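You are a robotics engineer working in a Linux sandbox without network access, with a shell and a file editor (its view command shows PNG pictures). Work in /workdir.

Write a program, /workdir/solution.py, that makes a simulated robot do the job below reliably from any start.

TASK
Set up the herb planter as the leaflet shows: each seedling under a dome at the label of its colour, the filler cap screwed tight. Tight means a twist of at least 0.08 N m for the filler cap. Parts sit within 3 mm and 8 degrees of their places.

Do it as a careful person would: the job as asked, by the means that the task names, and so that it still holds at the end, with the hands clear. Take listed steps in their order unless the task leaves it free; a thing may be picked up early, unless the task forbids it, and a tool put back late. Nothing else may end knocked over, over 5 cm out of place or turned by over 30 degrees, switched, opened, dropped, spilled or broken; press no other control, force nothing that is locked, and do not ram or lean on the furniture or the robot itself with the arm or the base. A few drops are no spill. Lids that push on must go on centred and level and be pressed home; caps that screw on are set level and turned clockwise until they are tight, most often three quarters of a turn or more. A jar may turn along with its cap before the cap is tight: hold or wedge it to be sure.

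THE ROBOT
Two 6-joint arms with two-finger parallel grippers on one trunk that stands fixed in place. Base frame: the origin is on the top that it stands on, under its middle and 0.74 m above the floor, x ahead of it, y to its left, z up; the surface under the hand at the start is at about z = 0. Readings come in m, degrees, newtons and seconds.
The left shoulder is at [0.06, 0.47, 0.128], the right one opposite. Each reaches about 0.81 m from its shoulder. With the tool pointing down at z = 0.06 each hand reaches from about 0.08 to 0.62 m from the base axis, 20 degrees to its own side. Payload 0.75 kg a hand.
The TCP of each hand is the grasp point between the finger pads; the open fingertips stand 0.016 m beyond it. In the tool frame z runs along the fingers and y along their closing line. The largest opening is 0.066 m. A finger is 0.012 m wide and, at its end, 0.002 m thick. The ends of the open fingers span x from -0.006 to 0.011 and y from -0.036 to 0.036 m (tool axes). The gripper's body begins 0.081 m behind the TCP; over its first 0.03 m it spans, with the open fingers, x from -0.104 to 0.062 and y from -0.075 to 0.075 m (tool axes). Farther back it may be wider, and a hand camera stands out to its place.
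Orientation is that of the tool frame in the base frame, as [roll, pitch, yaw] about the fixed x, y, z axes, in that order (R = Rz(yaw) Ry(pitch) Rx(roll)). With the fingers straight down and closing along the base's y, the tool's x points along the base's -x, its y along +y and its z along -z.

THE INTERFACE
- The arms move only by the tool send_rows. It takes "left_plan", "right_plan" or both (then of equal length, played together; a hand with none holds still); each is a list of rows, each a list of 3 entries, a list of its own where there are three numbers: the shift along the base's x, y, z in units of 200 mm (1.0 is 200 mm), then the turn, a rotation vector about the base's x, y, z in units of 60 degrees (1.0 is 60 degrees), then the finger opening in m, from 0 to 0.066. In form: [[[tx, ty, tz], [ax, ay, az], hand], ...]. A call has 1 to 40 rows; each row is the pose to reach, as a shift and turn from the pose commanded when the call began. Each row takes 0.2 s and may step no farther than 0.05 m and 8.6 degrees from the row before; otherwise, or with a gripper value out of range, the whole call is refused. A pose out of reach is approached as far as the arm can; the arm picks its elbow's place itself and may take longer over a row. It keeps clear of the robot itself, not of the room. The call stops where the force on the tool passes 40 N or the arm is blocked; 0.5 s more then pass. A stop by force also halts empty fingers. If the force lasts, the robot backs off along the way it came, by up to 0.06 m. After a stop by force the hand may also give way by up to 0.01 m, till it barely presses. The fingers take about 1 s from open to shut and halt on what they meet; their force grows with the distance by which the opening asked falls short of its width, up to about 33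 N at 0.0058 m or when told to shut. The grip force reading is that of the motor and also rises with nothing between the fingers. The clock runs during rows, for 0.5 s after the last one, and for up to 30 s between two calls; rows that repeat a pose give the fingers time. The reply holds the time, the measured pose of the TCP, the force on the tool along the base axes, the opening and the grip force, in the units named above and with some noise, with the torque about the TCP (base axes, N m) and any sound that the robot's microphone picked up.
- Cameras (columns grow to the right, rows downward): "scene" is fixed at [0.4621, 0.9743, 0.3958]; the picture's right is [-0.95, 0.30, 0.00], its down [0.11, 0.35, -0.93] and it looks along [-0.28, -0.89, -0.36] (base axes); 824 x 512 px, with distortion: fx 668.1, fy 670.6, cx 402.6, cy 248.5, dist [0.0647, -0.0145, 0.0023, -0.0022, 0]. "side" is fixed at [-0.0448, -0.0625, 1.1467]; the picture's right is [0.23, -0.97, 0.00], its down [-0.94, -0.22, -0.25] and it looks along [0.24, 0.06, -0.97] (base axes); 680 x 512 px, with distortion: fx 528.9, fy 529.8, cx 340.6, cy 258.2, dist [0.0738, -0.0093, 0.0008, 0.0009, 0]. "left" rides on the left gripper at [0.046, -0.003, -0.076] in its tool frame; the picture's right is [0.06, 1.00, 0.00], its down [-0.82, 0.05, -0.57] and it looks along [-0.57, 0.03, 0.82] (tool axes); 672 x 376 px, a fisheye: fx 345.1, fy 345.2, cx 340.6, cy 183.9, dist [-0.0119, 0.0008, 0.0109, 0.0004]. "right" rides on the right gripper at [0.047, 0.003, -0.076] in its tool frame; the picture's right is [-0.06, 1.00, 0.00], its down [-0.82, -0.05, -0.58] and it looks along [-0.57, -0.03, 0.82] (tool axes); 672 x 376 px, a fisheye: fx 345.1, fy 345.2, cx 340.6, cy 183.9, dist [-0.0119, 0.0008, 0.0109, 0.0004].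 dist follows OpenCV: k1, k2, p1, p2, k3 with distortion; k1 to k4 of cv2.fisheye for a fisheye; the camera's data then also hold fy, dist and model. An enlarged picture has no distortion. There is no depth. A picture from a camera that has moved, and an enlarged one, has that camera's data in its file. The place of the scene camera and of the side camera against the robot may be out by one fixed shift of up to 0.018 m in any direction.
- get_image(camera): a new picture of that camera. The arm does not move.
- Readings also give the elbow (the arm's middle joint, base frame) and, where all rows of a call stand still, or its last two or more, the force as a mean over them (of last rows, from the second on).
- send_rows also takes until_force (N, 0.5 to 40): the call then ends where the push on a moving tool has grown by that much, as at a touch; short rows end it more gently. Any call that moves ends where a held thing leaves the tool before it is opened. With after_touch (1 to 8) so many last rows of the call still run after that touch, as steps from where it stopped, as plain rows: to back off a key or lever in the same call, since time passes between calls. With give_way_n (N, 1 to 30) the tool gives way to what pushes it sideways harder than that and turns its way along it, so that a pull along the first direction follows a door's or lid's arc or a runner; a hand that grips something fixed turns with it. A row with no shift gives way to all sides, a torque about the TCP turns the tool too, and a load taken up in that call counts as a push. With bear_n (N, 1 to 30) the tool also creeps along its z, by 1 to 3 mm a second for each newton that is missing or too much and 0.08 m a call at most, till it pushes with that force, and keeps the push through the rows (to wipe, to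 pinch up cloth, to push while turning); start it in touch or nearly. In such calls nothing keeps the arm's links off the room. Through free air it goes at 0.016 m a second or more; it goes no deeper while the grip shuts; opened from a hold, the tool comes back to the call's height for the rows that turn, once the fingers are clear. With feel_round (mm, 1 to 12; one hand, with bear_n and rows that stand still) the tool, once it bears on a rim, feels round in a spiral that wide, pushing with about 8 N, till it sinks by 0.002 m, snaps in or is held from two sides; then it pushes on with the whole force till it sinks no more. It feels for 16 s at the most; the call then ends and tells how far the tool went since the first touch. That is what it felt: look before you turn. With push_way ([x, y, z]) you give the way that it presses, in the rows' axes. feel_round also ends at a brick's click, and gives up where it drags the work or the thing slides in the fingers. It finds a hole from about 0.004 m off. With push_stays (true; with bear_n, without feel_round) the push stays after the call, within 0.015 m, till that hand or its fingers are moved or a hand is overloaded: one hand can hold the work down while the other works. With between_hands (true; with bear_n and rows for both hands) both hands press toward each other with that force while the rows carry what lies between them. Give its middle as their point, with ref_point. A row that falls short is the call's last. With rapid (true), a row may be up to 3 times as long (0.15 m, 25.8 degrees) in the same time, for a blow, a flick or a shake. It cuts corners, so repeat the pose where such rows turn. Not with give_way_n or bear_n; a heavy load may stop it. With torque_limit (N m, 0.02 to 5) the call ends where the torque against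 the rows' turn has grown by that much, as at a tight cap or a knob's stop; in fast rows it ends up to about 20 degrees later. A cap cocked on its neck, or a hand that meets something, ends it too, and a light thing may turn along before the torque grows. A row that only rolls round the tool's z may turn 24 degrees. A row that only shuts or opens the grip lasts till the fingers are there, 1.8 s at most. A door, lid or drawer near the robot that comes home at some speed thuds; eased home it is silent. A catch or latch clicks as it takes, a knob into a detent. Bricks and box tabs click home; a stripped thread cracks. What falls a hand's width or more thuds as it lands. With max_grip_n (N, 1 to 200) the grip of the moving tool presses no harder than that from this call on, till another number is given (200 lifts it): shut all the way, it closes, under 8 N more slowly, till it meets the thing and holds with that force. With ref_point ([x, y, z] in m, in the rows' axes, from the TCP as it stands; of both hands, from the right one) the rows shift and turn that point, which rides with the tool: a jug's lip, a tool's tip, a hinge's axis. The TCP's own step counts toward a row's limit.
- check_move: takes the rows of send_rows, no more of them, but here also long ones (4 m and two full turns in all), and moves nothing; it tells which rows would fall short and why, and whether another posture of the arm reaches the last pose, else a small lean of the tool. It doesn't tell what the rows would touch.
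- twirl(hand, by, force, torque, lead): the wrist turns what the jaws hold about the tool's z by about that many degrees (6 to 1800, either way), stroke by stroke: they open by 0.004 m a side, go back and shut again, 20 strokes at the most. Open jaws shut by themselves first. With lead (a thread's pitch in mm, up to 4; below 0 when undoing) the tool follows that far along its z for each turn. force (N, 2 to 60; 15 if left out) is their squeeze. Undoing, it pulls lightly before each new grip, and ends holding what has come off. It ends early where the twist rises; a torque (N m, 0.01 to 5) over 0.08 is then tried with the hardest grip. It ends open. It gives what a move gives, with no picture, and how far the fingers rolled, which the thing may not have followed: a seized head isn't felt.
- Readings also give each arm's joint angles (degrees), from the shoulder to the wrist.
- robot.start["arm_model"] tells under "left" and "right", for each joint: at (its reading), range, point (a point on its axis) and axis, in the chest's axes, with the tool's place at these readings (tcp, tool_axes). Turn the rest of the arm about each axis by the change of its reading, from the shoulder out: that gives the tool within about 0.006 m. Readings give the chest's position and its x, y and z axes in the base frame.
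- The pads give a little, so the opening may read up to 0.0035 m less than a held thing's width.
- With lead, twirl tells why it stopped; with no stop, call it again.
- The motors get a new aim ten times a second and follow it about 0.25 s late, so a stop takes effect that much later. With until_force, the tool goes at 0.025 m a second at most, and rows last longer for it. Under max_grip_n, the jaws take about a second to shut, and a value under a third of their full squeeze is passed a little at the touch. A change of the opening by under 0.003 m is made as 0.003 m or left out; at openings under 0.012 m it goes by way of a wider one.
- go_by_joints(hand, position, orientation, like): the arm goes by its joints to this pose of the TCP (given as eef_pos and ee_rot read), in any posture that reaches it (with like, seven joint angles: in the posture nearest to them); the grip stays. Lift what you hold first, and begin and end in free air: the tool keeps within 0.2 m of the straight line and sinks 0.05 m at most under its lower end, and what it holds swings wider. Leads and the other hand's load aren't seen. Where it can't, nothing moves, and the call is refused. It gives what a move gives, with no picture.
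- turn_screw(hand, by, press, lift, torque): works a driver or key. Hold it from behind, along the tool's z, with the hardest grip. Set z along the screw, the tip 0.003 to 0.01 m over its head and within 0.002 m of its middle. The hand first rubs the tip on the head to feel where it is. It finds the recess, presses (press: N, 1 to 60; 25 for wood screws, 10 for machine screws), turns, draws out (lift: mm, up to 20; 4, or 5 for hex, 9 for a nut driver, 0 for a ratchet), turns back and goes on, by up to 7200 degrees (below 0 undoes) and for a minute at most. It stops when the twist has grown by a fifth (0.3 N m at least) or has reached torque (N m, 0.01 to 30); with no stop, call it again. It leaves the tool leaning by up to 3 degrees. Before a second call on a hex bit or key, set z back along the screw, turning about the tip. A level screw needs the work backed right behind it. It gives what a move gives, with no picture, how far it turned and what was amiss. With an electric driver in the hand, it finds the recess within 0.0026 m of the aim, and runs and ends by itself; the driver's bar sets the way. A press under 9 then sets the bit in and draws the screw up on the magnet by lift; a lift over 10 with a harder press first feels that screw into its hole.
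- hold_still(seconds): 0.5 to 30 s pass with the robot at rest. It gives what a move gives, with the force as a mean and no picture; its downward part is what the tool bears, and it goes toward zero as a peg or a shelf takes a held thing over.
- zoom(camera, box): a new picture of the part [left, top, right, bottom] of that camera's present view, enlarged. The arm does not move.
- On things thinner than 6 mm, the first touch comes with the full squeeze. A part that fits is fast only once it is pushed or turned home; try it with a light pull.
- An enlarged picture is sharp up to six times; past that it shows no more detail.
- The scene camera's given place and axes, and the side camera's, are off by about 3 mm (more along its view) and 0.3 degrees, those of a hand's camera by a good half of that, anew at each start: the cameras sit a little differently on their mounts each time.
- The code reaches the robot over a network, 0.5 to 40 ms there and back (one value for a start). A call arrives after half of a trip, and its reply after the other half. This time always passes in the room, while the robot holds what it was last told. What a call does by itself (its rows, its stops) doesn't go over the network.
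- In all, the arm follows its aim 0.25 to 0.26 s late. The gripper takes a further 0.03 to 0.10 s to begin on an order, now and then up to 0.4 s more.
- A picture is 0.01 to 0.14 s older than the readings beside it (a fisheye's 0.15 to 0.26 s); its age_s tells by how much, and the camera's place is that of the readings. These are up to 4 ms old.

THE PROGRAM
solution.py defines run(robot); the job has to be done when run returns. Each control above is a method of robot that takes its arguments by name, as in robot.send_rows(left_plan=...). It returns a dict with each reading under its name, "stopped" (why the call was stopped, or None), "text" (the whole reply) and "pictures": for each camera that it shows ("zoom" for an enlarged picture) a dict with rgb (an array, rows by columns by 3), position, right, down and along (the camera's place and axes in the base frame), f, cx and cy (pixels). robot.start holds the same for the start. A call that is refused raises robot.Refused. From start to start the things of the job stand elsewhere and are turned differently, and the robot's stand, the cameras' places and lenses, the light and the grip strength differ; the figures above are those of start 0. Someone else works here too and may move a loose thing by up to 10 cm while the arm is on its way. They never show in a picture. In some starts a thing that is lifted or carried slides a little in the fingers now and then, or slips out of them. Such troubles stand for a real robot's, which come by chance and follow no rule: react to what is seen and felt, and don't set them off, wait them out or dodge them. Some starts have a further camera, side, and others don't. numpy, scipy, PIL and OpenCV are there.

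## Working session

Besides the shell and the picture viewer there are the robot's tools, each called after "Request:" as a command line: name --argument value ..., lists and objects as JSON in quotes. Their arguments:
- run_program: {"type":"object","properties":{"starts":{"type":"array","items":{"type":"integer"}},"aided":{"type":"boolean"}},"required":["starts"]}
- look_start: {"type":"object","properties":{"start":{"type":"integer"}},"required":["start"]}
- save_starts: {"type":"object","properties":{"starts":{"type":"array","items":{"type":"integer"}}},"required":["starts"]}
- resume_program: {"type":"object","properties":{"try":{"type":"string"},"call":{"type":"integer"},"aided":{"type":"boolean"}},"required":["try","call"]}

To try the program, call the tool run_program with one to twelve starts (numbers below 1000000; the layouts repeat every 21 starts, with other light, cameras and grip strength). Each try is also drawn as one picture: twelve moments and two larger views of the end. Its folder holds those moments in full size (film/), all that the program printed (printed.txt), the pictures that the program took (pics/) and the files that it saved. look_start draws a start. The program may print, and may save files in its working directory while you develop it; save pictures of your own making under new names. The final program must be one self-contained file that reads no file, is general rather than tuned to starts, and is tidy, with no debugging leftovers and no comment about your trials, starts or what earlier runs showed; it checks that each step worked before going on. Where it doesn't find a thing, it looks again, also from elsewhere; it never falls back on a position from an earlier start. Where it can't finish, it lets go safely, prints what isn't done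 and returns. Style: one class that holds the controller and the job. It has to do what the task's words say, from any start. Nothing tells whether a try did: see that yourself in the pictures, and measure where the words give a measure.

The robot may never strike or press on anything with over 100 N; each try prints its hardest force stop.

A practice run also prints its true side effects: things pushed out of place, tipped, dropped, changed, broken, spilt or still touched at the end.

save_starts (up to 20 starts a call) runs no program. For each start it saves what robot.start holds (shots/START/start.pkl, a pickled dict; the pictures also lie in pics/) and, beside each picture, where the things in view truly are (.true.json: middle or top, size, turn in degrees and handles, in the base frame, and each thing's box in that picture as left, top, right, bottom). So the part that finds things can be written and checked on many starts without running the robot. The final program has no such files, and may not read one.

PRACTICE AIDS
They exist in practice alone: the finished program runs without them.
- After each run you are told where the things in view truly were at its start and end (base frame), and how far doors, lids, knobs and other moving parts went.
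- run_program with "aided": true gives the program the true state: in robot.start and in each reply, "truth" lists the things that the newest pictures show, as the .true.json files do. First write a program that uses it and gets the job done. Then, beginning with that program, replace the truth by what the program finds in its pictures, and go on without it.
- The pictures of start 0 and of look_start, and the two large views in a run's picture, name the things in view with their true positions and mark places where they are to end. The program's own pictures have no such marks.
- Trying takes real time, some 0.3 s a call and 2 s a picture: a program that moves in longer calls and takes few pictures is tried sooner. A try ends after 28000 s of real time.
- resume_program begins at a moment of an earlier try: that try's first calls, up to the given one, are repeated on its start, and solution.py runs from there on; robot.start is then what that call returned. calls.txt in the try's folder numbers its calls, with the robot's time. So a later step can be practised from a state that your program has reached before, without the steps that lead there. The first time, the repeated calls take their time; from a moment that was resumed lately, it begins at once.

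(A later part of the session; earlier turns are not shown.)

```bash
cd /workdir; cat src/b_parts.py; cat src/e_ways.py
```

```text
# ------------------------------------------------------------------ the parts' shapes (mm)

# Colour as log red/green and log blue/green (mean, mean, spread, spread), then its range of brightness.
COLOURS = {
    "none": (9, 9, 1, 1, 0, 0),
    "mirror": (0, 0, 9, 9, 0, 255),
    "table": (-0.13, -0.38, 0.06, 0.11, 20, 255),
    "white": (0.04, -0.12, 0.07, 0.11, 70, 255),
    "wood": (0.24, -0.62, 0.11, 0.2, 30, 255),
    "black": (0.0, -0.06, 0.07, 0.11, 0, 105),
    "blue": (-0.8, 0.55, 0.55, 0.3, 20, 255),
    "red": (1.25, -0.2, 0.5, 0.35, 25, 255),
    "cork": (0.35, -0.45, 0.16, 0.2, 40, 255),
    "soil": (0.33, -0.25, 0.16, 0.18, 12, 135),
    "green": (-0.85, -0.7, 0.36, 0.35, 22, 255),
    "purple": (0.42, 0.5, 0.28, 0.33, 18, 255),
    "yellow": (0.22, -1.6, 0.16, 0.55, 30, 255),
    "glass": (-0.15, -0.2, 0.08, 0.08, 35, 255),
}
COLOUR_ID = {name: k for k, name in enumerate(COLOURS)}
HERBS = ("green", "purple", "yellow")
TABLE = np.array([(-0.06, -0.66), (0.72, 0.65)])  # the corners of the ground that is searched (m)
HOLES = ((-85, -12), (0, -12), (85, -12))
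STEM_HOLE, NECK, SOCKET = (124, 39), (-126, 41), (0, 44)


def solid(points, colour, hides_own=True):
    """A convex piece, as planes; it hides what lies behind it and is an obstacle."""
    points = np.asarray(points, float) * MM
    planes = np.unique(ConvexHull(points).equations.round(6), axis=0)
    middle = (points.min(0) + points.max(0)) / 2
    return dict(planes=planes, colour=colour, hides_own=hides_own, middle=middle, points=points,
                radius=np.linalg.norm(points - middle, axis=1).max())


def block(x, y, z, colour, hides_own=True):
    return solid([(a, b, c) for a in x for b in y for c in z], colour, hides_own)


def drum(profile, colour, at=(0, 0), hides_own=True):
    turn = np.arange(16) * np.pi / 8
    return solid([(at[0] + r * np.cos(a), at[1] + r * np.sin(a), z) for r, z in profile for a in turn],
                 colour, hides_own)


def edge(points, tangent, face_a, face_b, spacing, rounding=0.0, crease=False):
    """Samples of an edge between two faces, each given as (normal, colour, width). The tangent runs with
    face a on its left. A crease shows by shading alone, face a being the brighter."""
    n = len(points)
    return dict(P=np.asarray(points, float) * MM, D=np.broadcast_to(unit(tangent), (n, 3)),
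                A=np.broadcast_to(unit(face_a[0]), (n, 3)), B=np.broadcast_to(unit(face_b[0]), (n, 3)),
                a=np.full(n, COLOUR_ID[face_a[1]]), b=np.full(n, COLOUR_ID[face_b[1]]),
                width_a=np.full(n, face_a[2] * MM), width_b=np.full(n, face_b[2] * MM),
                spacing=np.full(n, spacing * MM), rounding=np.full(n, rounding * MM), crease=np.full(n, crease))


def line(start, end, face_a, face_b, spacing=1.5, rounding=0.0, crease=False):
    start, end = np.array(start, float), np.array(end, float)
    length, tangent, trim = np.linalg.norm(end - start), unit(end - start), 1.0 + rounding
    along = np.linspace(trim, length - trim, max(2, int((length - 2 * trim) / spacing + 1.37)))
    return edge(start + along[:, None] * tangent, tangent, face_a, face_b, spacing, rounding, crease)


def sides(x, y):
    """Start, end and outward normal of a rectangle's sides, anticlockwise."""
    corners = np.array([(x[0], y[0], 0), (x[1], y[0], 0), (x[1], y[1], 0), (x[0], y[1], 0)], float)
    return [(p, q, unit(np.cross(q - p, UP))) for p, q in zip(corners, np.roll(corners, -1, 0))]


def box_edges(x, y, z, colour, crease=False, **options):
    edges, height = [], z[1] - z[0]
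    for p, q, out in sides(x, y):
        top, bottom = UP * z[1], UP * z[0]
        edges += [line(p + top, q + top, (UP, colour, 50), (out, colour, height), crease=crease, **options),
                  line(p + bottom, q + bottom, (out, colour, height), (-UP, colour, 50), **options),
                  line(p + bottom, p + top, (np.cross(out, UP), colour, 50), (out, colour, 50), **options)]
    return edges


def mouth_edges(x, y, z, colour, **options):
    """The edges of a rectangular opening in a top face."""
    return [line(q + UP * z, p + UP * z, (UP, colour, 50), (-out, colour, 50), crease=True, **options)
            for p, q, out in sides(x, y)]


def lathe(profile, at=(0, 0), spacing=1.5, skip=(), creases=()):
    """Edges and flanks of a turned shape. Its profile (r, z, colour of the stretch that follows, and any
    rounding) runs up the outside and down the inside; skip and creases are indices of its points."""
    at = np.array([at[0], at[1], 0.0])
    stretch = [np.subtract(q[:2], p[:2]) for p, q in zip(profile, profile[1:])]
    edges, flanks = [], []
    for k, (r, z, colour, *rounding) in enumerate(profile[:-1]):
        r1, z1 = profile[k + 1][:2]
        if z1 > z + 1 and colour != "none":
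            flanks.append(dict(at=at * MM, ends=np.array([[r, z], [r1, z1]]) * MM, colour=COLOUR_ID[colour],
                               spacing=spacing * MM))
        if k == 0 or k in skip:
            continue
        turn = np.linspace(0, 2 * np.pi, int(2 * np.pi * r / spacing), endpoint=False)
        out = np.stack([np.cos(turn), np.sin(turn), 0 * turn], 1)
        after, before = [(out * stretch[j][1] - UP * stretch[j][0], profile[j][2], np.linalg.norm(stretch[j]))
                         for j in (k, k - 1)]
        way, faces = (1, (after, before)) if stretch[k][1] > -1 else (-1, (before, after))
        edges.append(edge(at + out * r + UP * z, way * np.cross(UP, out), *faces, spacing, sum(rounding), k in creases))
    return edges, flanks


def skin(piece, spacing):
    """Points all over a solid's surface."""
    low, high = piece["points"].min(0), piece["points"].max(0)
    axes = [np.linspace(a, b, int((b - a) / (spacing * MM) + 1.9)) for a, b in zip(low, high)]
    grid = np.stack(np.meshgrid(*axes), -1).reshape(-1, 3)
    heights = grid @ piece["planes"][:, :3].T + piece["planes"][:, 3]
    height, face = heights.max(1), heights.argmax(1)
    points = (grid - piece["planes"][face, :3] * height[:, None])[np.abs(height) < 0.5 * spacing * MM]
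    inside = (points @ piece["planes"][:, :3].T + piece["planes"][:, 3]).max(1) < 0.3 * MM
    return np.vstack([piece["points"], points[inside]])


def shape(solids, edges=(), turned=(), spacing=14):
    edges = list(edges) + [e for ring, _ in turned for e in ring]
    for piece in solids:
        piece["skin"] = skin(piece, spacing)
    points = np.vstack([piece["skin"] for piece in solids])
    points = points[np.unique((points / (0.25 * spacing * MM)).round(), axis=0, return_index=True)[1]]
    low, high = points.min(0), points.max(0)
    return dict(solids=solids, flanks=[f for _, flanks in turned for f in flanks], points=points, low=low, high=high,
                colours={name for name, k in COLOUR_ID.items() if any((e["a"] == k).any() for e in edges)},
                corners=points[ConvexHull(points).vertices], middle=(low + high) / 2,
                radius=np.linalg.norm(points - (low + high) / 2, axis=1).max(),
                edges={key: np.concatenate([e[key] for e in edges]) for key in edges[0]} if edges else None)


def tank_shape():
    solids = [block((-150, 150), y, (0, 70), "white") for y in ((-65, -61), (61, 65))]
    solids += [block(x, (-65, 65), (0, 70), "white") for x in ((-150, -146), (146, 150))]
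    solids.append(block((-150, 150), (-65, 65), (0, 4), "white"))
    edges = []
    for p, q, out in sides((-150, 150), (-65, 65)):
        p, q = p + unit(q - p) * 7, q - unit(q - p) * 7
        edges += [line(p + 70 * UP, q + 70 * UP, (UP, "white", 50), (out, "white", 70), 3.0, 2.0),
                  line(p, q, (out, "mirror", 70), (-UP, "mirror", 50), 3.0, 4.4)]
    return shape(solids, edges, spacing=30)


def sleeve_shape():
    profile = [(16, 4, "none"), (16, 34, "mirror"), (12.8, 34, "mirror"), (12.8, 4, "none")]
    return shape([drum([(16, 4), (16, 34)], "white")], [], [lathe(profile, spacing=1.0, skip=(1,), creases=(2,))])


def deck_shape(labels=()):
    board, socket = ((-150, 150), (-65, 65), (6.4, 14)), ((-17, 17), (31, 57), (14, 42))
    solids = [block(*board, "wood", hides_own=False), block(*socket, "white"),
              drum([(12.4, 14), (12.4, 24)], "white", NECK)]
    edges = box_edges(*board, "wood", crease=True, spacing=2.5, rounding=0.8)
    edges += box_edges(*socket, "white", rounding=0.9) + mouth_edges((-10.2, 10.2), (37.8, 50.2), 40.5, "white")
    for (x, _), herb in zip(HOLES, labels):
        edges += [line(p + 14.2 * UP, q + 14.2 * UP, (UP, herb, 15), (UP, "wood", 15), spacing=2.0)
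                  for p, q, _ in sides((x - 26, x + 26), (-61, -46))]
    turned = [lathe([(40, 14, "wood"), (23.4, 14, "wood", 1.0), (23.4, 6.4, "wood"), (40, 6.4, "none")], at, 2.0)
              for at in HOLES]
    turned.append(lathe([(20, 14, "wood"), (5.5, 14, "wood", 1.0), (5.5, 6, "none")], STEM_HOLE, 1.0, creases=(1,)))
    turned.append(lathe([(12.4, 14, "white"), (12.4, 24.2, "white", 1.2), (8.7, 24.2, "white"), (8.7, 14, "none")],
                        NECK, 1.0, creases=(2,)))
    return shape(solids, edges, turned)


def float_shape():
    profile = [(0, 0, "cork"), (11.8, 0, "cork", 1.0), (11.8, 18, "cork", 0.8), (3.9, 18, "red"), (3.9, 84.5, "red"),
               (2, 89, "red"), (0, 89, "none")]
    return shape([drum([(12, 0), (12, 18)], "cork"), drum([(4, 18), (4, 84.5), (2, 89)], "red")], [],
                 [lathe(profile, spacing=1.0, skip=(4,))])


def cap_shape():
    profile = [(13.4, 12, "blue"), (13.4, 0, "blue"), (16.6, 0, "blue"), (16.6, 16, "blue", 1.6), (0, 16, "none")]
    return shape([drum([(16.8, 0), (16.8, 16)], "blue")], [], [lathe(profile, spacing=1.0, creases=(1,))])


def cup_shape():
    profile = [(0, 0), (17.5, 0), (23, 36), (28.9, 36), (28.9, 39), (25.7, 39), (25.7, 45.5), (23.7, 48), (21, 48),
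               (21, 30)]
    solids = [drum(profile[a:b], "black") for a, b in ((1, 3), (3, 5), (5, 8))]
    return shape(solids, [], [lathe([(r, z, "black") for r, z in profile], skip=(6,), creases=(8,))])


def seedling_shape(herb):
    solids = [drum([(13.4, 0), (19.1, 39.7), (19.1, 53)], "soil"), drum([(4, 53), (15, 64), (15, 73), (6, 79)], "none")]
    profile = [(0, 0, "soil"), (13.4, 0, "soil"), (19.1, 39.7, herb), (19.1, 53, "soil"), (0, 53, "none")]
    return shape(solids, [], [lathe(profile, spacing=1.0)])


def dome_shape():
    glass = [(28.7, 0), (28.7, 40.5), (26.5, 49), (20, 55), (7, 56.5)]
    knob = [(0, 56.5, "white"), (7, 56.5, "white"), (7, 69, "white", 1.7), (0, 69, "none")]
    return shape([drum(glass, "glass", hides_own=False), drum([(7, 56.5), (7, 69)], "white")], [],
                 [lathe([(r, z, "mirror") for r, z in [(0, 0)] + glass]), lathe(knob, spacing=0.8)])


def post_shape():
    """A bright metal bar, chamfered at its ends; it shows the same either way up."""
    x, y, edges = (-10, 10), (-6, 6), []
    for (p, q, out), (r, s, _) in zip(sides(x, y), sides((-8.6, 8.6), (-4.6, 4.6))):
        flank, chamfer = (out, "mirror", 150), (out + UP, "mirror", 2)
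        edges += [line(p + 158.6 * UP, q + 158.6 * UP, (out + UP, "mirror", 9), flank, 1.0, crease=True),
                  line(r + 160 * UP, s + 160 * UP, (UP, "mirror", 9), chamfer, 1.0, crease=True),
                  line(p + 1.4 * UP, q + 1.4 * UP, flank, (out - UP, "mirror", 9), 1.0, crease=True),
                  line(p + 1.4 * UP, p + 158.6 * UP, (np.cross(out, UP), "mirror", 50), (out, "mirror", 50), 2.0)]
    hull = [(a * k, b * m, z) for k in (1, -1) for m in (1, -1)
            for a, b, z in ((8.6, 4.6, 0), (10, 6, 1.4), (10, 6, 158.6), (8.6, 4.6, 160))]
    return shape([solid(hull, "mirror")], edges)


def hood_shape():
    boxes = [(((-17, 17), (-13, 13), (0, 30)), 1.1), (((-12, 12), (-40, -13), (0.4, 13.7)), 1.7),
             (((-115, 115), (-72, -40), (0.4, 18)), 3.9)]
    return shape([block(*size, "white") for size, _ in boxes],
                 [e for size, rounding in boxes for e in box_edges(*size, "white", rounding=rounding)])


def holder_shape(size, colour):
    return shape([block(*size, colour)], box_edges(*size, colour, spacing=2.0, rounding=1.2))


def leaflet_shape():
    corners = np.array([(-212, 0, 0), (212, 0, 0), (212, 170, 243), (-212, 170, 243)], float)
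    front = np.cross(corners[1] - corners[0], corners[3] - corners[0])
    edges = [line(p, q, (front, "white", 50), (-front + np.cross(q - p, front) / 400, "white", 1), 4.0)
             for p, q in zip(corners[[3, 0, 1]], corners[:3])]
    return shape([solid([*corners, (-212, 170, 0), (212, 170, 0)], "white")], edges, spacing=40)


def finger_shape(side):
    """One finger, its inner tip edge in the plane y = 0 of the tool."""
    sections = (((-2, 9), (0, 2), 17), ((-9, 14), (1, 11), -5), ((-19, 22), (3, 23), -34), ((-22, 32), (5, 33), -55),
                ((-22, 32), (6, 33), -80))
    hull = [(x, side * y, z) for xs, ys, z in sections for x in xs for y in ys]
    return shape([solid(hull, "black", hides_own=False)], spacing=16)


def tips_shape():
    """The outline of the open fingertips as the hand's own camera sees it."""
    corners = np.array([(13, 44, -5), (8.7, 34, 17), (8.7, 33, 17), (-1.5, 33, 17), (-8.1, 34.5, -5)])
    ends = [(corners[k], corners[k + 1]) for k in (0, 2, 3)]
    ends += [(q * [1, -1, 1], p * [1, -1, 1]) for p, q in ends]
    return shape([block((-20, 20), (-20, 20), (-120, -100), "black")],
                 [line(p, q, (-UP, "black", 500), (UP, "black", 500), 1.2) for p, q in ends])


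SHAPES = {"tank": tank_shape(), "sleeve": sleeve_shape(), "deck": deck_shape(), "float": float_shape(),
          "cap": cap_shape(), "cup": cup_shape(), "dome": dome_shape(), "post": post_shape(), "hood": hood_shape(),
          "stand": holder_shape(((-35, 35), (-35, 35), (0, 28)), "wood"),
          "tray": holder_shape(((-110, 110), (-25, 25), (0, 24)), "black"),
          "leaflet": leaflet_shape(), **{herb: seedling_shape(herb) for herb in HERBS}}
FINGERS, TIPS = [finger_shape(1), finger_shape(-1)], tips_shape()
PALM = shape([block((-24, 32), (-75, 75), (-112, -81), "black"), block((32, 65), (-23, 23), (-150, -66), "black"),
              block((-104, -24), (-26, 26), (-150, -90), "black"), block((-38, 38), (-38, 38), (-225, -112), "black")],
             spacing=22)
LINK = shape([block((-20, 320), (-40, 40), (-35, 35), "black")], spacing=45)
ARM_BASE = shape([drum([(108, 0), (108, 10)], "black"), drum([(70, 10), (70, 80)], "black"),
                  drum([(50, 80), (50, 190)], "black"), block((-190, -50), (-50, 50), (0, 70), "black")], spacing=40)
WALLS = shape([block((750, 800), (-800, 900), (0, 900), "white"), block((-300, 800), (-770, -720), (0, 900), "white")],
              spacing=500)
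MAST = shape([drum([(48, 0), (48, 45)], "black"), drum([(36, 45), (36, 95)], "black"),
              solid([(x + dx, y, z) for x, z in ((0, 90), (-200, 700)) for dx in (-22, 22) for y in (-22, 22)],
                    "black")], spacing=40)

# ------------------------------------------------------------------ how each part is found and handled

# The colour that gives a thing away, that patch's height and width (mm), and the share of its edges that must show.
CUES = {"deck": ("wood", 14, 90, 0.62), "tank": ("white", 35, 100, 0.62), "hood": ("white", 18, 30, 0.62),
        "stand": ("wood", 28, 60, 0.7), "tray": ("black", 24, 50, 0.6), "cap": ("blue", 14, 30, 0.65),
        "float": ("red", 55, 8, 0.65), "cup": ("black", 40, 50, 0.55), "dome": ("white", 66, 14, 0.65),
        "post": ("white", 80, 20, 0.55), "sleeve": ("white", 34, 30, 0.55), "leaflet": ("white", 0, 100, 0.4),
        **{herb: (herb, 46, 12, 0.5) for herb in HERBS}}
GLASS_CUE = ("glass", 30, 45)  # for a dome whose knob is underneath
# How many turns about its own z leave a thing the same; round things count as 24.
SYMMETRY = {"deck": 1, "hood": 1, "leaflet": 1, "tank": 2, "tray": 2, "post": 2, "stand": 4}
# How far a part that fell is tipped (degrees): leaning on something, lying, and upside down.
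FALLS = {"cup": (35, 72.4, 180), "dome": (35, 90, 136), "cap": (45, 90, 180), "float": (45, 96.8), "post": (45, 90),
         **{herb: (35, 81.8) for herb in HERBS}}
LOOSE = ("stand", "hood", "tray", "cap", "float", *HERBS, "cup 1", "cup 2", "cup 3", "dome 1", "dome 2", "dome 3")
# The first views of the left hand, mirrored for the right: the point (x, y) and distance (m), slant and bearing.
SURVEY = ((0.43, 0, 0.4, 20, 0), (0.25, 0, 0.36, 10, 0), (0.36, 0, 0.36, 35, 90), (0.33, 0, 0.34, 25, -45),
          *((x, y, 0.34, 25, 0) for x, y in ((0.4, 0.36), (0.26, 0.3), (0.12, 0.26), (0.54, 0.4), (0.38, 0.56))))
GRID = [(x, y, 0.03) for y in (-0.5, -0.3, -0.1, 0.1, 0.3, 0.5) for x in (0.12, 0.3, 0.48)]  # for a further search
# How far a thing may have gone unnoticed: standing, in the fingers (tool axes), and the planter as a whole.
NUDGE, SLIP, SHOVE = spread((6, 6, 2), (2, 2, 4)), spread((3, 1, 4), (2, 6, 2)), spread((6, 6, 0.1), (0.02, 0.02, 2))
SWAY = spread(0.1, (1.2, 1.2, 0.6))  # the post's play in its socket
WEIGHT = {"deck": 0.21, "hood": 0.12}  # against that of the arm; the other parts weigh next to nothing
DECK_TOP = 0.078
SAFE_HEIGHT = 0.18  # above all things; the arms keep to it while one is not found
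FINGERTIP = np.array([3.5, 0, 17]) * MM
TIGHT, CAP_PITCH = 0.13, 3.3  # the twist that the cap must stand (N m), and how far it sinks in a turn (mm)


def grips_on(kind, floor, width, at=(0, 0), flipped=False):
    """Grips on a part from above, or with flipped from its foot, at many leans: each the tool's frame in the part's
    axes, the width between the fingers, their opening before, and the point that they pinch. The fingers go as
    far as height floor; width is the part's measure there along y, or along x and y if both serve (mm)."""
    base, grips = frame(np.array([*at, floor]) * MM, rot([np.pi * flipped, 0, 0])), []
    for lean in np.arange(-90, 91, 7.5) * DEG:
        axes = tool_axes(0, lean)
        x, _, z = (FINGERS[0]["points"] @ axes.T).T / MM
        back = axes[0] @ [3.5 + np.clip(lean / (8 * DEG), -2, 2), 0, 17]
        if abs(lean) > 35 * DEG:  # the fingertips must not reach the table under a part that lies on it
            back = np.sign(lean) * ((np.sign(lean) * x).max() - min(np.min(width) / 3, 6))
        for k, yaw in enumerate(np.arange(0, 360 / SYMMETRY.get(kind, 24), 180 / np.size(width)) * DEG):
            span = np.ravel(width)[-1 - k % np.size(width)] * MM
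            grips.append(dict(hold=base @ frame(yaw=yaw) @ frame(np.array([-back, 0, -z.min()]) * MM, axes), width=span,
                              opening=min(WIDE_OPEN, span + 0.02), point=apply(base, UP * 5 * MM)))
    return grips


def handling(kind, floor, width, force, entry, rise, slack, twist=0.0, at=(0, 0)):
    """How a part is gripped and fitted. It meets its seat entry above home, where it may be slack off the middle,
    and is free at rise (all mm). Where it sticks it is twisted to and fro by twist degrees."""
    count = SYMMETRY.get(kind, 24)
    return dict(grips=grips_on(kind, floor, width, at), turns=joint(2, np.arange(count) * 2 * np.pi / count),
                force=force, entry=entry * MM, rise=rise * MM, slack=slack * MM, twist=twist * DEG)


HANDLING = {"float": handling("float", 69, 7.8, 25, 26, 78, 1.2),
            "deck": handling("deck", 18, 26, 200, 23, 45, 1.5, 0.4, SOCKET),
            "cap": handling("cap", 3, 33.2, 200, 6, 30, 1.2),
            "cup": handling("cup", 41.5, 51.4, 15, 10, 50, 2.0),
            "dome": handling("dome", 58.5, 14, 20, 9, 55, 1.5),
            "post": handling("post", 132, (20, 12), 200, 27, 45, 1.2, 2.0),
            "hood": handling("hood", 15.5, (34, 26), 200, 26, 42, 1.2, 2.0),
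            **{herb: handling(herb, 46, 38.2, 15, 10, 58, 2.0) for herb in HERBS}}
# Further grips for parts that have fallen over.
SPARE_GRIPS = {"float": grips_on("float", 34, 7.8), "post": grips_on("post", 95, (20, 12)),
               "cup": grips_on("cup", 20, 41, flipped=True), "cap": grips_on("cap", 13, 33.2, flipped=True),
               "dome": grips_on("dome", 22, 57.4) + grips_on("dome", 20, 57.4, flipped=True)}


def seat(at, height):
    return frame(np.array([*at, height]) * MM)


def resting(kind, lean, stride):
    """Poses of a thing on the table's origin, tipped by lean and turned in steps of stride (degrees)."""
    if not lean:
        return joint(2, np.arange(0, 360 / SYMMETRY.get(kind, 360), stride) * DEG)
    faces = [frame(R=rot([lean * DEG, 0, 0])) @ frame(yaw=spin) for spin in (0, np.pi / 2)[:1 + (kind in SYMMETRY)]]
    return np.vstack([joint(2, np.arange(0, 360 if lean < 180 else 1, stride) * DEG)
                      @ moved(T, -UP * apply(T, SHAPES[kind]["corners"])[:, 2].min()) for T in faces])


def hull_mask(view, things):
    """The pixels that things (shape, pose in the camera's axes) cover."""
    mask = np.zeros(view["rgb"].shape[:2], np.uint8)
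    for model, pose in things:
        for piece in model["solids"]:
            points = apply(pose, piece["skin"])
            points = points[points[:, 2] > 0.01]
            if len(points) > 2:
                cv2.fillConvexPoly(mask, cv2.convexHull(project(view["lens"], points).astype(np.int32)), 1)
    return cv2.dilate(mask, np.ones((7, 7), np.uint8)) > 0


def on_level(view, eye, pixels, height):
    """Where the rays of pixels, from a camera at frame eye, meet a level plane."""
    way = rays(view["lens"], pixels) @ eye[:3, :3].T
    return eye[:3, 3] + way * (eye[2, 3] - height) / np.maximum(-way[..., 2:], 1e-3)


def cue_spots(view, eye, colour, width, height, known):
    """Places at a height where a patch of a colour shows that the known things do not explain."""
    rows, columns = view["rgb"].shape[:2]
    grid = on_level(view, eye, np.stack(np.meshgrid(np.arange(2, columns, 4), np.arange(2, rows, 4)), -1), height)
    inside = ((grid[..., :2] > TABLE[0]) & (grid[..., :2] < TABLE[1])).all(-1)
    inside &= np.linalg.norm(grid - eye[:3, 3], axis=-1) < 0.62
    patch = colour_map(view, COLOUR_ID[colour]) * ~hull_mask(view, known)
    patch *= cv2.resize(inside.astype(np.float32), (columns, rows))
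    size = 0.3 * width * MM * view["lens"]["f"] / (1.15 * (eye[2, 3] - height))
    heat = cv2.GaussianBlur(patch, (0, 0), size) - 0.5 * cv2.GaussianBlur(patch, (0, 0), 3 * size)
    for _ in range(6 if width < 20 else 4):
        _, peak, _, pixel = cv2.minMaxLoc(heat)
        if peak < 0.15:
            return
        cv2.circle(heat, pixel, int(4 * size + 6), 0, -1)
        yield on_level(view, eye, pixel, height)


def sweep(view, eye, model, poses, reach):
    """Shifts each of a model's poses over the table to where its outline fits best; the best come first."""
    stride = max(3 * MM, reach / 12)
    line_up = np.arange(-reach, reach + 1e-6, stride)
    shifts = np.stack(np.meshgrid(line_up, line_up, 0), -1).reshape(-1, 3)
    rng, lens, found = np.random.default_rng(0), view["lens"], []
    for T in poses:
        pose = inv(eye) @ T
        _, P, D, inner, outer, length = contour(model, inv(pose)[:3, 3], lens["f"])
        length = length * (inner != outer)
        if not length.any():
            continue
        pick = rng.choice(len(P), 70, p=length / length.sum())
        X = apply(pose, P[pick])
        normal = unit(project(lens, apply(pose, P[pick] + D[pick] * 1e-4)) - project(lens, X))[:, ::-1] * [-1, 1]
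        gap = max(1.5, 0.8 * stride * lens["f"] / np.linalg.norm(X.mean(0)))
        score = outline_score(view, project(lens, X + (shifts @ eye[:3, :3])[:, None]), normal, inner[pick], gap)
        found.append((score.max() / len(pick), moved(T, shifts[score.argmax()])))
    return sorted(found, key=lambda entry: -entry[0])


def other_herb(view, pose, kind):
    """Whether a thing at this pose is a seedling whose band does not show its own colour."""
    if kind not in HERBS:
        return False
    eye = inv(pose)[:3, 3]
    angles = np.arctan2(eye[1], eye[0]) + np.linspace(-0.9, 0.9, 15)
    band = np.stack([19.1 * np.cos(angles), 19.1 * np.sin(angles), np.full(15, 46.0)], 1) * MM
    pixels = project(view["lens"], apply(pose, band))[None]
    votes = [sample(colour_map(view, COLOUR_ID[herb]), pixels).mean() for herb in HERBS]
    return HERBS[np.argmax(votes)] != kind or max(votes) <= 0.35
```

```bash
cd /workdir; cat src/a_geom.py src/d_arm.py src/e_ways.py
```

```text
"""Sets up the herb planter, guided by the two hand cameras."""
import cv2
import numpy as np
from scipy.spatial import ConvexHull
from scipy.spatial.transform import Rotation

MM = 1e-3
DEG = np.pi / 180
UP = np.array([0.0, 0.0, 1.0])


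# ------------------------------------------------------------------ geometry

def unit(v):
    v = np.asarray(v, float)
    return v / (np.linalg.norm(v, axis=-1, keepdims=True) + 1e-12)


def skew(w):
    return np.array([[0, -w[2], w[1]], [w[2], 0, -w[0]], [-w[1], w[0], 0]], float)


def rot(w):
    """Rotation matrix of a rotation vector."""
    angle = np.sqrt(w[0] ** 2 + w[1] ** 2 + w[2] ** 2)
    if angle < 1e-12:
        return np.eye(3)
    k = skew(w) / angle
    return np.eye(3) + np.sin(angle) * k + (1 - np.cos(angle)) * k @ k


def rotvec(R):
    return Rotation.from_matrix(R).as_rotvec()


def frame(p=(0, 0, 0), R=None, yaw=0.0):
    T = np.eye(4)
    T[:3, :3] = rot(UP * yaw) if R is None else R
    T[:3, 3] = p
    return T


def inv(T):
    return frame(-T[:3, :3].T @ T[:3, 3], T[:3, :3].T)


def apply(T, points):
    return np.asarray(points, float) @ T[:3, :3].T + T[:3, 3]


def step(d):
    """Frame of a small motion (shift, rotation vector)."""
    return frame(d[:3], rot(d[3:]))


def motion(A, B):
    """The small motion, in A's axes, that takes frame A to frame B."""
    D = inv(A) @ B
    return np.r_[D[:3, 3], rotvec(D[:3, :3])]


def adjoint(T):
    """Maps a small motion of frame T from its own axes to those of its parent."""
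    R = T[:3, :3]
    return np.block([[R, skew(T[:3, 3]) @ R], [np.zeros((3, 3)), R]])


def moved(T, shift):
    return frame(T[:3, 3] + shift, T[:3, :3])


def heading(T):
    return np.arctan2(T[1, 0], T[0, 0])


def tilt(T):
    return np.arccos(np.clip(T[2, 2], -1, 1))


def wrap(angle, period=2 * np.pi):
    return (angle + period / 2) % period - period / 2


def tool_axes(yaw, lean=0.0):
    """Fingers down, the camera looking along yaw, the fingertips leaning that way by lean."""
    return rot(UP * yaw) @ rot([0, -lean, 0]) @ np.diag([-1.0, 1.0, -1.0])


def spread(shift, turn):
    """Covariance of a pose from its standard deviations in mm and degrees."""
    return np.diag(np.r_[np.broadcast_to(shift, 3) * MM, np.broadcast_to(turn, 3) * DEG] ** 2)


def centred(cov, point, axes):
    """A covariance that holds about a point and along some axes of a frame, for that frame itself."""
    A = adjoint(frame(point, axes))
    return A @ cov @ A.T


# ------------------------------------------------------------------ cameras

def project(lens, points):
    """Pixels of points given in the camera's axes."""
    x, y, z = points[..., 0], points[..., 1], points[..., 2]
    if lens.get("model") == "fisheye":
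        r = np.hypot(x, y) + 1e-12
        a = np.arctan2(r, z)
        k, a2 = lens["dist"], np.minimum(a, 1.3) ** 2
        s = a * (1 + a2 * (k[0] + a2 * (k[1] + a2 * (k[2] + a2 * k[3])))) / r
        x, y = x * s, y * s
    else:
        z = np.maximum(z, 1e-3)
        x, y = x / z, y / z
        if lens.get("model") == "radial":
            k1, k2, p1, p2, k3 = lens["dist"]
            r2 = np.minimum(x * x + y * y, 1.0)
            s = 1 + r2 * (k1 + r2 * (k2 + r2 * k3))
            x, y = (x * s + 2 * p1 * x * y + p2 * (r2 + 2 * x * x),
                    y * s + 2 * p2 * x * y + p1 * (r2 + 2 * y * y))
    return np.stack([lens["f"] * x + lens["cx"], lens.get("fy", lens["f"]) * y + lens["cy"]], -1)


def rays(lens, pixels):
    """Unit directions, in the camera's axes, of pixels."""
    pixels = np.asarray(pixels, float)
    scale = np.array([lens["f"], lens.get("fy", lens["f"])])
    xy = (pixels - [lens["cx"], lens["cy"]]) / scale
    for _ in range(5):
        r = np.linalg.norm(xy, axis=-1, keepdims=True) + 1e-12
        if lens.get("model") == "fisheye":
            d = np.concatenate([xy / r * np.sin(r), np.cos(r)], -1)
        else:
            d = unit(np.concatenate([xy, np.ones_like(r)], -1))
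        xy = xy + (pixels - project(lens, d)) / scale
    return d


def camera_frame(picture):
    axes = np.array([picture["right"], picture["down"], picture["along"]], float).T
    return frame(picture["position"], Rotation.from_matrix(axes).as_matrix())


# ------------------------------------------------------------------ the arms

HANDS = ("left", "right")
OTHER = dict(zip(HANDS, HANDS[::-1]))
SIDE = dict(left=1, right=-1)
UPPER_ARM, FOREARM, HAND_LENGTH, ELBOW_SET = 0.30594, 0.3, 0.1998, 11.31 * DEG
FLANGE = frame([HAND_LENGTH, 0, 0], [[0, 0, 1], [0, 1, 0], [-1, 0, 0]])
JOINT_LOW = np.array([-150, -95, 33, -100, 14, -169]) * DEG
JOINT_HIGH = np.array([150, 66, 168, 100, 121, 169]) * DEG
# How far each joint's reading may be from the truth: a fixed part, a part that grows with its load, and its play.
JOINT_ERROR = np.array([1.5, 1.5, 1.5, 4, 4, 4,
                        0.01, 0.3, 0.3, 0.3, 0.3, 0.01,
                        0.04, 0.05, 0.05, 0.08, 0.08, 0.08]) * DEG
# How far a joint's command must lead it to bear its load, and further to turn it: fixed, and for a unit of load.
SAG = np.array([[0, 0, -0.35, 0, 0, 0], [0, 0.79, 0, 1.0, 0.5, 0]]) * DEG
FRICTION = np.array([[0.15, 0.37, 0.42, 0.1, 0.15, 0.15], [0, 0.4, 0, 0.27, 0.6, 0]]) * DEG
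LEAD_ERROR = np.array([0.03, 0.15, 0.12, 0.05, 0.08, 0.03, 0.05, 0.1, 0.08, 0.05, 0.06, 0.05]) * DEG
EASE_OFF = np.array([0, 0.8, 0.6, 0, 0, 0])  # the share of that further lead that is taken back against creep
SWING = np.array([0.5, 0.4, 0.35, 0.15, 0.2, 0.1])  # about how far the hand goes for a radian of each joint
RELAY_COST = 1.5
WIDE_OPEN = 0.066
SIGHT = 20 * DEG  # from the fingers' direction to the middle of what the hand's camera sees past them


def joint(axis, angle, ahead=0.0):
    """Frames that stand ahead along x and are turned about one axis."""
    T = np.tile(frame([ahead, 0, 0]), np.shape(angle) + (1, 1))
    i, j = (axis + 1) % 3, (axis + 2) % 3
    T[..., i, i] = T[..., j, j] = np.cos(angle)
    T[..., j, i], T[..., i, j] = np.sin(angle), -np.sin(angle)
    return T


def links(q):
    """The frames after each joint and that of the tool, from the shoulder, for one posture or an array."""
    q = np.moveaxis(q, -1, 0)
    frames = [joint(2, q[0])]
    for turn in (joint(1, q[1] + ELBOW_SET - np.pi / 2), joint(1, q[2] - ELBOW_SET, UPPER_ARM), joint(0, q[3], FOREARM),
                 joint(1, q[4]), joint(0, q[5]), FLANGE):
        frames.append(frames[-1] @ turn)
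    return frames


def forward(q):
    """The tool's frame, and its motion (in its own axes) for each joint's turn."""
    *frames, T = links(q)
    axes = np.array([F[:3, k] for F, k in zip(frames, (2, 1, 1, 0, 1, 0))])
    arms = T[:3, 3] - np.array(frames)[:, :3, 3]
    return T, np.hstack([np.cross(axes, arms) @ T[:3, :3], axes @ T[:3, :3]]).T


def inverse(T):
    """The joint angles, elbow up, for one tool frame or an array; out of reach the elbow is straight."""
    x, y, z = np.moveaxis(T[..., :3, 3] - HAND_LENGTH * T[..., :3, 2], -1, 0)
    waist, r = np.arctan2(y, x), np.hypot(x, y)
    bend = np.arccos(np.clip((r * r + z * z - UPPER_ARM ** 2 - FOREARM ** 2) / (2 * UPPER_ARM * FOREARM), -1, 1))
    upper = np.arctan2(r, z) - np.arctan2(FOREARM * np.sin(bend), UPPER_ARM + FOREARM * np.cos(bend))
    forearm = (joint(2, waist) @ joint(1, upper + bend - np.pi / 2))[..., :3, :3]
    M = np.swapaxes(forearm, -1, -2) @ T[..., :3, :3] @ FLANGE[:3, :3].T
    return np.stack([waist, upper - ELBOW_SET, bend + ELBOW_SET, np.arctan2(M[..., 1, 0], -M[..., 2, 0]),
                     np.arccos(np.clip(M[..., 0, 0], -1, 1)), np.arctan2(M[..., 0, 1], M[..., 0, 2])], -1)


def strain(q):
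    """A cost that grows as a joint nears the end of its range, and is infinite past it."""
    room = np.minimum(q - JOINT_LOW, JOINT_HIGH - q) / (np.array([10, 10, 27, 20, 10, 12]) * DEG)
    return np.where(room > 0, np.maximum(1 - room, 0) ** 2 * [1, 1, 2, 1, 1, 1], np.inf).sum(-1)


def leverage(q):
    """Each joint's load from the arm's weight, as a lever in units of 0.3 m."""
    T, J = forward(q)
    lever = T[2, :3] @ (J[:3] + np.cross(J[3:].T, [0, 0, -0.092]).T) / 0.3
    lever[1] -= UPPER_ARM * np.sin(q[1] + ELBOW_SET)
    return lever


def raised(q, height, radius):
    """The posture with the hand turned as in q, its wrist at least that high and at most that far out."""
    T = links(q)[-1]
    wrist = T[:3, 3] - HAND_LENGTH * T[:3, 2]
    z, r = max(wrist[2], height), np.hypot(*wrist[:2])
    radius = min(r, radius, np.sqrt(max(0.58 ** 2 - z * z, 0.04)))
    return np.clip(inverse(moved(T, np.r_[wrist[:2] * radius / r, z] - wrist)), JOINT_LOW, JOINT_HIGH)


def finger_frames(opening):
    return [(finger, frame([0, side * opening / 2, 0])) for finger, side in zip(FINGERS, (1, -1))]


def hand_points(opening):
    return np.vstack([PALM["points"]] + [apply(T, finger["points"]) for finger, T in finger_frames(opening)])


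def carried(frames, points):
    """Points that ride on each of an array of frames."""
    return np.swapaxes(frames[..., :3, :3] @ points.T + frames[..., :3, 3:], -1, -2)


def gaps(points, obstacles, enough=0.04):
    """For each row of points, its least distance (up to enough) to each obstacle (shape, frame) and to the walls."""
    flat = points.reshape(-1, 3)
    least = np.full(points.shape[:-2] + (len(obstacles) + 1,), enough)
    least[..., -1] = np.minimum(points[..., 1] + 0.71, 0.74 - points[..., 0]).min(-1)
    low, high = flat.min(0) - enough, flat.max(0) + enough
    for k, (model, T) in enumerate(obstacles):
        extent = apply(T, model["corners"])
        lowest, highest = extent.min(0), extent.max(0)
        if (lowest > high).any() or (highest < low).any():
            continue
        near = np.flatnonzero(flat[:, 2] < highest[2] + enough)
        near = near[((flat[near] > lowest - enough) & (flat[near] < highest + enough)).all(1)]
        if len(near):
            local, distance = apply(inv(T), flat[near]), np.full(len(flat), enough)
            distance[near] = np.min([(local @ piece["planes"][:, :3].T + piece["planes"][:, 3]).max(1)
                                     for piece in model["solids"]], 0)
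            least[..., k] = distance.reshape(points.shape[:-1]).min(-1)
    return np.minimum(least, enough)


def clearance(points, obstacles):
    return gaps(points, obstacles).min(-1)


def crowding(room, least, plenty):
    """A cost that grows from plenty of room and is infinite under the least."""
    return np.where(room < least, np.inf, np.maximum(1 - room / plenty, 0) ** 2)


def headroom(points, obstacles):
    """The clearance of each row of points, also over the table."""
    return np.minimum(clearance(points, obstacles), points[..., 2].min(-1))


def eased(steps):
    """The shares of a way, starting and ending gently, with none longer than one in that many steps."""
    t = np.linspace(0, 1, int(1.5 * steps) + 2)[1:]
    return t * t * (3 - 2 * t)


def read_frame(reading, hand):
    return frame(reading[hand + "_eef_pos"],
                 Rotation.from_euler("xyz", reading[hand + "_ee_rot"], degrees=True).as_matrix())


# ------------------------------------------------------------------ how each part is found and handled

# The colour that gives a thing away, that patch's height and width (mm), and the share of its edges that must show.
CUES = {"deck": ("wood", 14, 90, 0.62), "tank": ("white", 35, 100, 0.62), "hood": ("white", 18, 30, 0.62),
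        "stand": ("wood", 28, 60, 0.7), "tray": ("black", 24, 50, 0.6), "cap": ("blue", 14, 30, 0.65),
        "float": ("red", 55, 8, 0.65), "cup": ("black", 40, 50, 0.55), "dome": ("white", 66, 14, 0.65),
        "post": ("white", 80, 20, 0.55), "sleeve": ("white", 34, 30, 0.55), "leaflet": ("white", 0, 100, 0.4),
        **{herb: (herb, 46, 12, 0.5) for herb in HERBS}}
GLASS_CUE = ("glass", 30, 45)  # for a dome whose knob is underneath
# How many turns about its own z leave a thing the same; round things count as 24.
SYMMETRY = {"deck": 1, "hood": 1, "leaflet": 1, "tank": 2, "tray": 2, "post": 2, "stand": 4}
# How far a part that fell is tipped (degrees): leaning on something, lying, and upside down.
FALLS = {"cup": (35, 72.4, 180), "dome": (35, 90, 136), "cap": (45, 90, 180), "float": (45, 96.8), "post": (45, 90),
         **{herb: (35, 81.8) for herb in HERBS}}
LOOSE = ("stand", "hood", "tray", "cap", "float", *HERBS, "cup 1", "cup 2", "cup 3", "dome 1", "dome 2", "dome 3")
# The first views of the left hand, mirrored for the right: the point (x, y) and distance (m), slant and bearing.
SURVEY = ((0.43, 0, 0.4, 20, 0), (0.25, 0, 0.36, 10, 0), (0.36, 0, 0.36, 35, 90), (0.33, 0, 0.34, 25, -45),
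          *((x, y, 0.34, 25, 0) for x, y in ((0.4, 0.36), (0.26, 0.3), (0.12, 0.26), (0.54, 0.4), (0.38, 0.56))))
GRID = [(x, y, 0.03) for y in (-0.5, -0.3, -0.1, 0.1, 0.3, 0.5) for x in (0.12, 0.3, 0.48)]  # for a further search
# How far a thing may have gone unnoticed: standing, in the fingers (tool axes), and the planter as a whole.
NUDGE, SLIP, SHOVE = spread((6, 6, 2), (2, 2, 4)), spread((3, 1, 4), (2, 6, 2)), spread((6, 6, 0.1), (0.02, 0.02, 2))
SWAY = spread(0.1, (1.2, 1.2, 0.6))  # the post's play in its socket
WEIGHT = {"deck": 0.21, "hood": 0.12}  # against that of the arm; the other parts weigh next to nothing
DECK_TOP = 0.078
SAFE_HEIGHT = 0.18  # above all things; the arms keep to it while one is not found
FINGERTIP = np.array([3.5, 0, 17]) * MM
TIGHT, CAP_PITCH = 0.13, 3.3  # the twist that the cap must stand (N m), and how far it sinks in a turn (mm)


def grips_on(kind, floor, width, at=(0, 0), flipped=False):
    """Grips on a part from above, or with flipped from its foot, at many leans: each the tool's frame in the part's
    axes, the width between the fingers, their opening before, and the point that they pinch. The fingers go as
    far as height floor; width is the part's measure there along y, or along x and y if both serve (mm)."""
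    base, grips = frame(np.array([*at, floor]) * MM, rot([np.pi * flipped, 0, 0])), []
    for lean in np.arange(-90, 91, 7.5) * DEG:
        axes = tool_axes(0, lean)
        x, _, z = (FINGERS[0]["points"] @ axes.T).T / MM
        back = axes[0] @ [3.5 + np.clip(lean / (8 * DEG), -2, 2), 0, 17]
        if abs(lean) > 35 * DEG:  # the fingertips must not reach the table under a part that lies on it
            back = np.sign(lean) * ((np.sign(lean) * x).max() - min(np.min(width) / 3, 6))
        for k, yaw in enumerate(np.arange(0, 360 / SYMMETRY.get(kind, 24), 180 / np.size(width)) * DEG):
            span = np.ravel(width)[-1 - k % np.size(width)] * MM
            grips.append(dict(hold=base @ frame(yaw=yaw) @ frame(np.array([-back, 0, -z.min()]) * MM, axes), width=span,
                              opening=min(WIDE_OPEN, span + 0.02), point=apply(base, UP * 5 * MM)))
    return grips


def handling(kind, floor, width, force, entry, rise, slack, twist=0.0, at=(0, 0)):
    """How a part is gripped and fitted. It meets its seat entry above home, where it may be slack off the middle,
    and is free at rise (all mm). Where it sticks it is twisted to and fro by twist degrees."""
    count = SYMMETRY.get(kind, 24)
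    return dict(grips=grips_on(kind, floor, width, at), turns=joint(2, np.arange(count) * 2 * np.pi / count),
                force=force, entry=entry * MM, rise=rise * MM, slack=slack * MM, twist=twist * DEG)


HANDLING = {"float": handling("float", 69, 7.8, 25, 26, 78, 1.2),
            "deck": handling("deck", 18, 26, 200, 23, 45, 1.5, 0.4, SOCKET),
            "cap": handling("cap", 3, 33.2, 200, 6, 30, 1.2),
            "cup": handling("cup", 41.5, 51.4, 15, 10, 50, 2.0),
            "dome": handling("dome", 58.5, 14, 20, 9, 55, 1.5),
            "post": handling("post", 132, (20, 12), 200, 27, 45, 1.2, 2.0),
            "hood": handling("hood", 15.5, (34, 26), 200, 26, 42, 1.2, 2.0),
            **{herb: handling(herb, 46, 38.2, 15, 10, 58, 2.0) for herb in HERBS}}
# Further grips for parts that have fallen over.
SPARE_GRIPS = {"float": grips_on("float", 34, 7.8), "post": grips_on("post", 95, (20, 12)),
               "cup": grips_on("cup", 20, 41, flipped=True), "cap": grips_on("cap", 13, 33.2, flipped=True),
               "dome": grips_on("dome", 22, 57.4) + grips_on("dome", 20, 57.4, flipped=True)}


def seat(at, height):
    return frame(np.array([*at, height]) * MM)


def resting(kind, lean, stride):
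    """Poses of a thing on the table's origin, tipped by lean and turned in steps of stride (degrees)."""
    if not lean:
        return joint(2, np.arange(0, 360 / SYMMETRY.get(kind, 360), stride) * DEG)
    faces = [frame(R=rot([lean * DEG, 0, 0])) @ frame(yaw=spin) for spin in (0, np.pi / 2)[:1 + (kind in SYMMETRY)]]
    return np.vstack([joint(2, np.arange(0, 360 if lean < 180 else 1, stride) * DEG)
                      @ moved(T, -UP * apply(T, SHAPES[kind]["corners"])[:, 2].min()) for T in faces])


def hull_mask(view, things):
    """The pixels that things (shape, pose in the camera's axes) cover."""
    mask = np.zeros(view["rgb"].shape[:2], np.uint8)
    for model, pose in things:
        for piece in model["solids"]:
            points = apply(pose, piece["skin"])
            points = points[points[:, 2] > 0.01]
            if len(points) > 2:
                cv2.fillConvexPoly(mask, cv2.convexHull(project(view["lens"], points).astype(np.int32)), 1)
    return cv2.dilate(mask, np.ones((7, 7), np.uint8)) > 0


def on_level(view, eye, pixels, height):
    """Where the rays of pixels, from a camera at frame eye, meet a level plane."""
    way = rays(view["lens"], pixels) @ eye[:3, :3].T
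    return eye[:3, 3] + way * (eye[2, 3] - height) / np.maximum(-way[..., 2:], 1e-3)


def cue_spots(view, eye, colour, width, height, known):
    """Places at a height where a patch of a colour shows that the known things do not explain."""
    rows, columns = view["rgb"].shape[:2]
    grid = on_level(view, eye, np.stack(np.meshgrid(np.arange(2, columns, 4), np.arange(2, rows, 4)), -1), height)
    inside = ((grid[..., :2] > TABLE[0]) & (grid[..., :2] < TABLE[1])).all(-1)
    inside &= np.linalg.norm(grid - eye[:3, 3], axis=-1) < 0.62
    patch = colour_map(view, COLOUR_ID[colour]) * ~hull_mask(view, known)
    patch *= cv2.resize(inside.astype(np.float32), (columns, rows))
    size = 0.3 * width * MM * view["lens"]["f"] / (1.15 * (eye[2, 3] - height))
    heat = cv2.GaussianBlur(patch, (0, 0), size) - 0.5 * cv2.GaussianBlur(patch, (0, 0), 3 * size)
    for _ in range(6 if width < 20 else 4):
        _, peak, _, pixel = cv2.minMaxLoc(heat)
        if peak < 0.15:
            return
        cv2.circle(heat, pixel, int(4 * size + 6), 0, -1)
        yield on_level(view, eye, pixel, height)


def sweep(view, eye, model, poses, reach):
    """Shifts each of a model's poses over the table to where its outline fits best; the best come first."""
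    stride = max(3 * MM, reach / 12)
    line_up = np.arange(-reach, reach + 1e-6, stride)
    shifts = np.stack(np.meshgrid(line_up, line_up, 0), -1).reshape(-1, 3)
    rng, lens, found = np.random.default_rng(0), view["lens"], []
    for T in poses:
        pose = inv(eye) @ T
        _, P, D, inner, outer, length = contour(model, inv(pose)[:3, 3], lens["f"])
        length = length * (inner != outer)
        if not length.any():
            continue
        pick = rng.choice(len(P), 70, p=length / length.sum())
        X = apply(pose, P[pick])
        normal = unit(project(lens, apply(pose, P[pick] + D[pick] * 1e-4)) - project(lens, X))[:, ::-1] * [-1, 1]
        gap = max(1.5, 0.8 * stride * lens["f"] / np.linalg.norm(X.mean(0)))
        score = outline_score(view, project(lens, X + (shifts @ eye[:3, :3])[:, None]), normal, inner[pick], gap)
        found.append((score.max() / len(pick), moved(T, shifts[score.argmax()])))
    return sorted(found, key=lambda entry: -entry[0])


def other_herb(view, pose, kind):
    """Whether a thing at this pose is a seedling whose band does not show its own colour."""
    if kind not in HERBS:
        return False
    eye = inv(pose)[:3, 3]
    angles = np.arctan2(eye[1], eye[0]) + np.linspace(-0.9, 0.9, 15)
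    band = np.stack([19.1 * np.cos(angles), 19.1 * np.sin(angles), np.full(15, 46.0)], 1) * MM
    pixels = project(view["lens"], apply(pose, band))[None]
    votes = [sample(colour_map(view, COLOUR_ID[herb]), pixels).mean() for herb in HERBS]
    return HERBS[np.argmax(votes)] != kind or max(votes) <= 0.35
```

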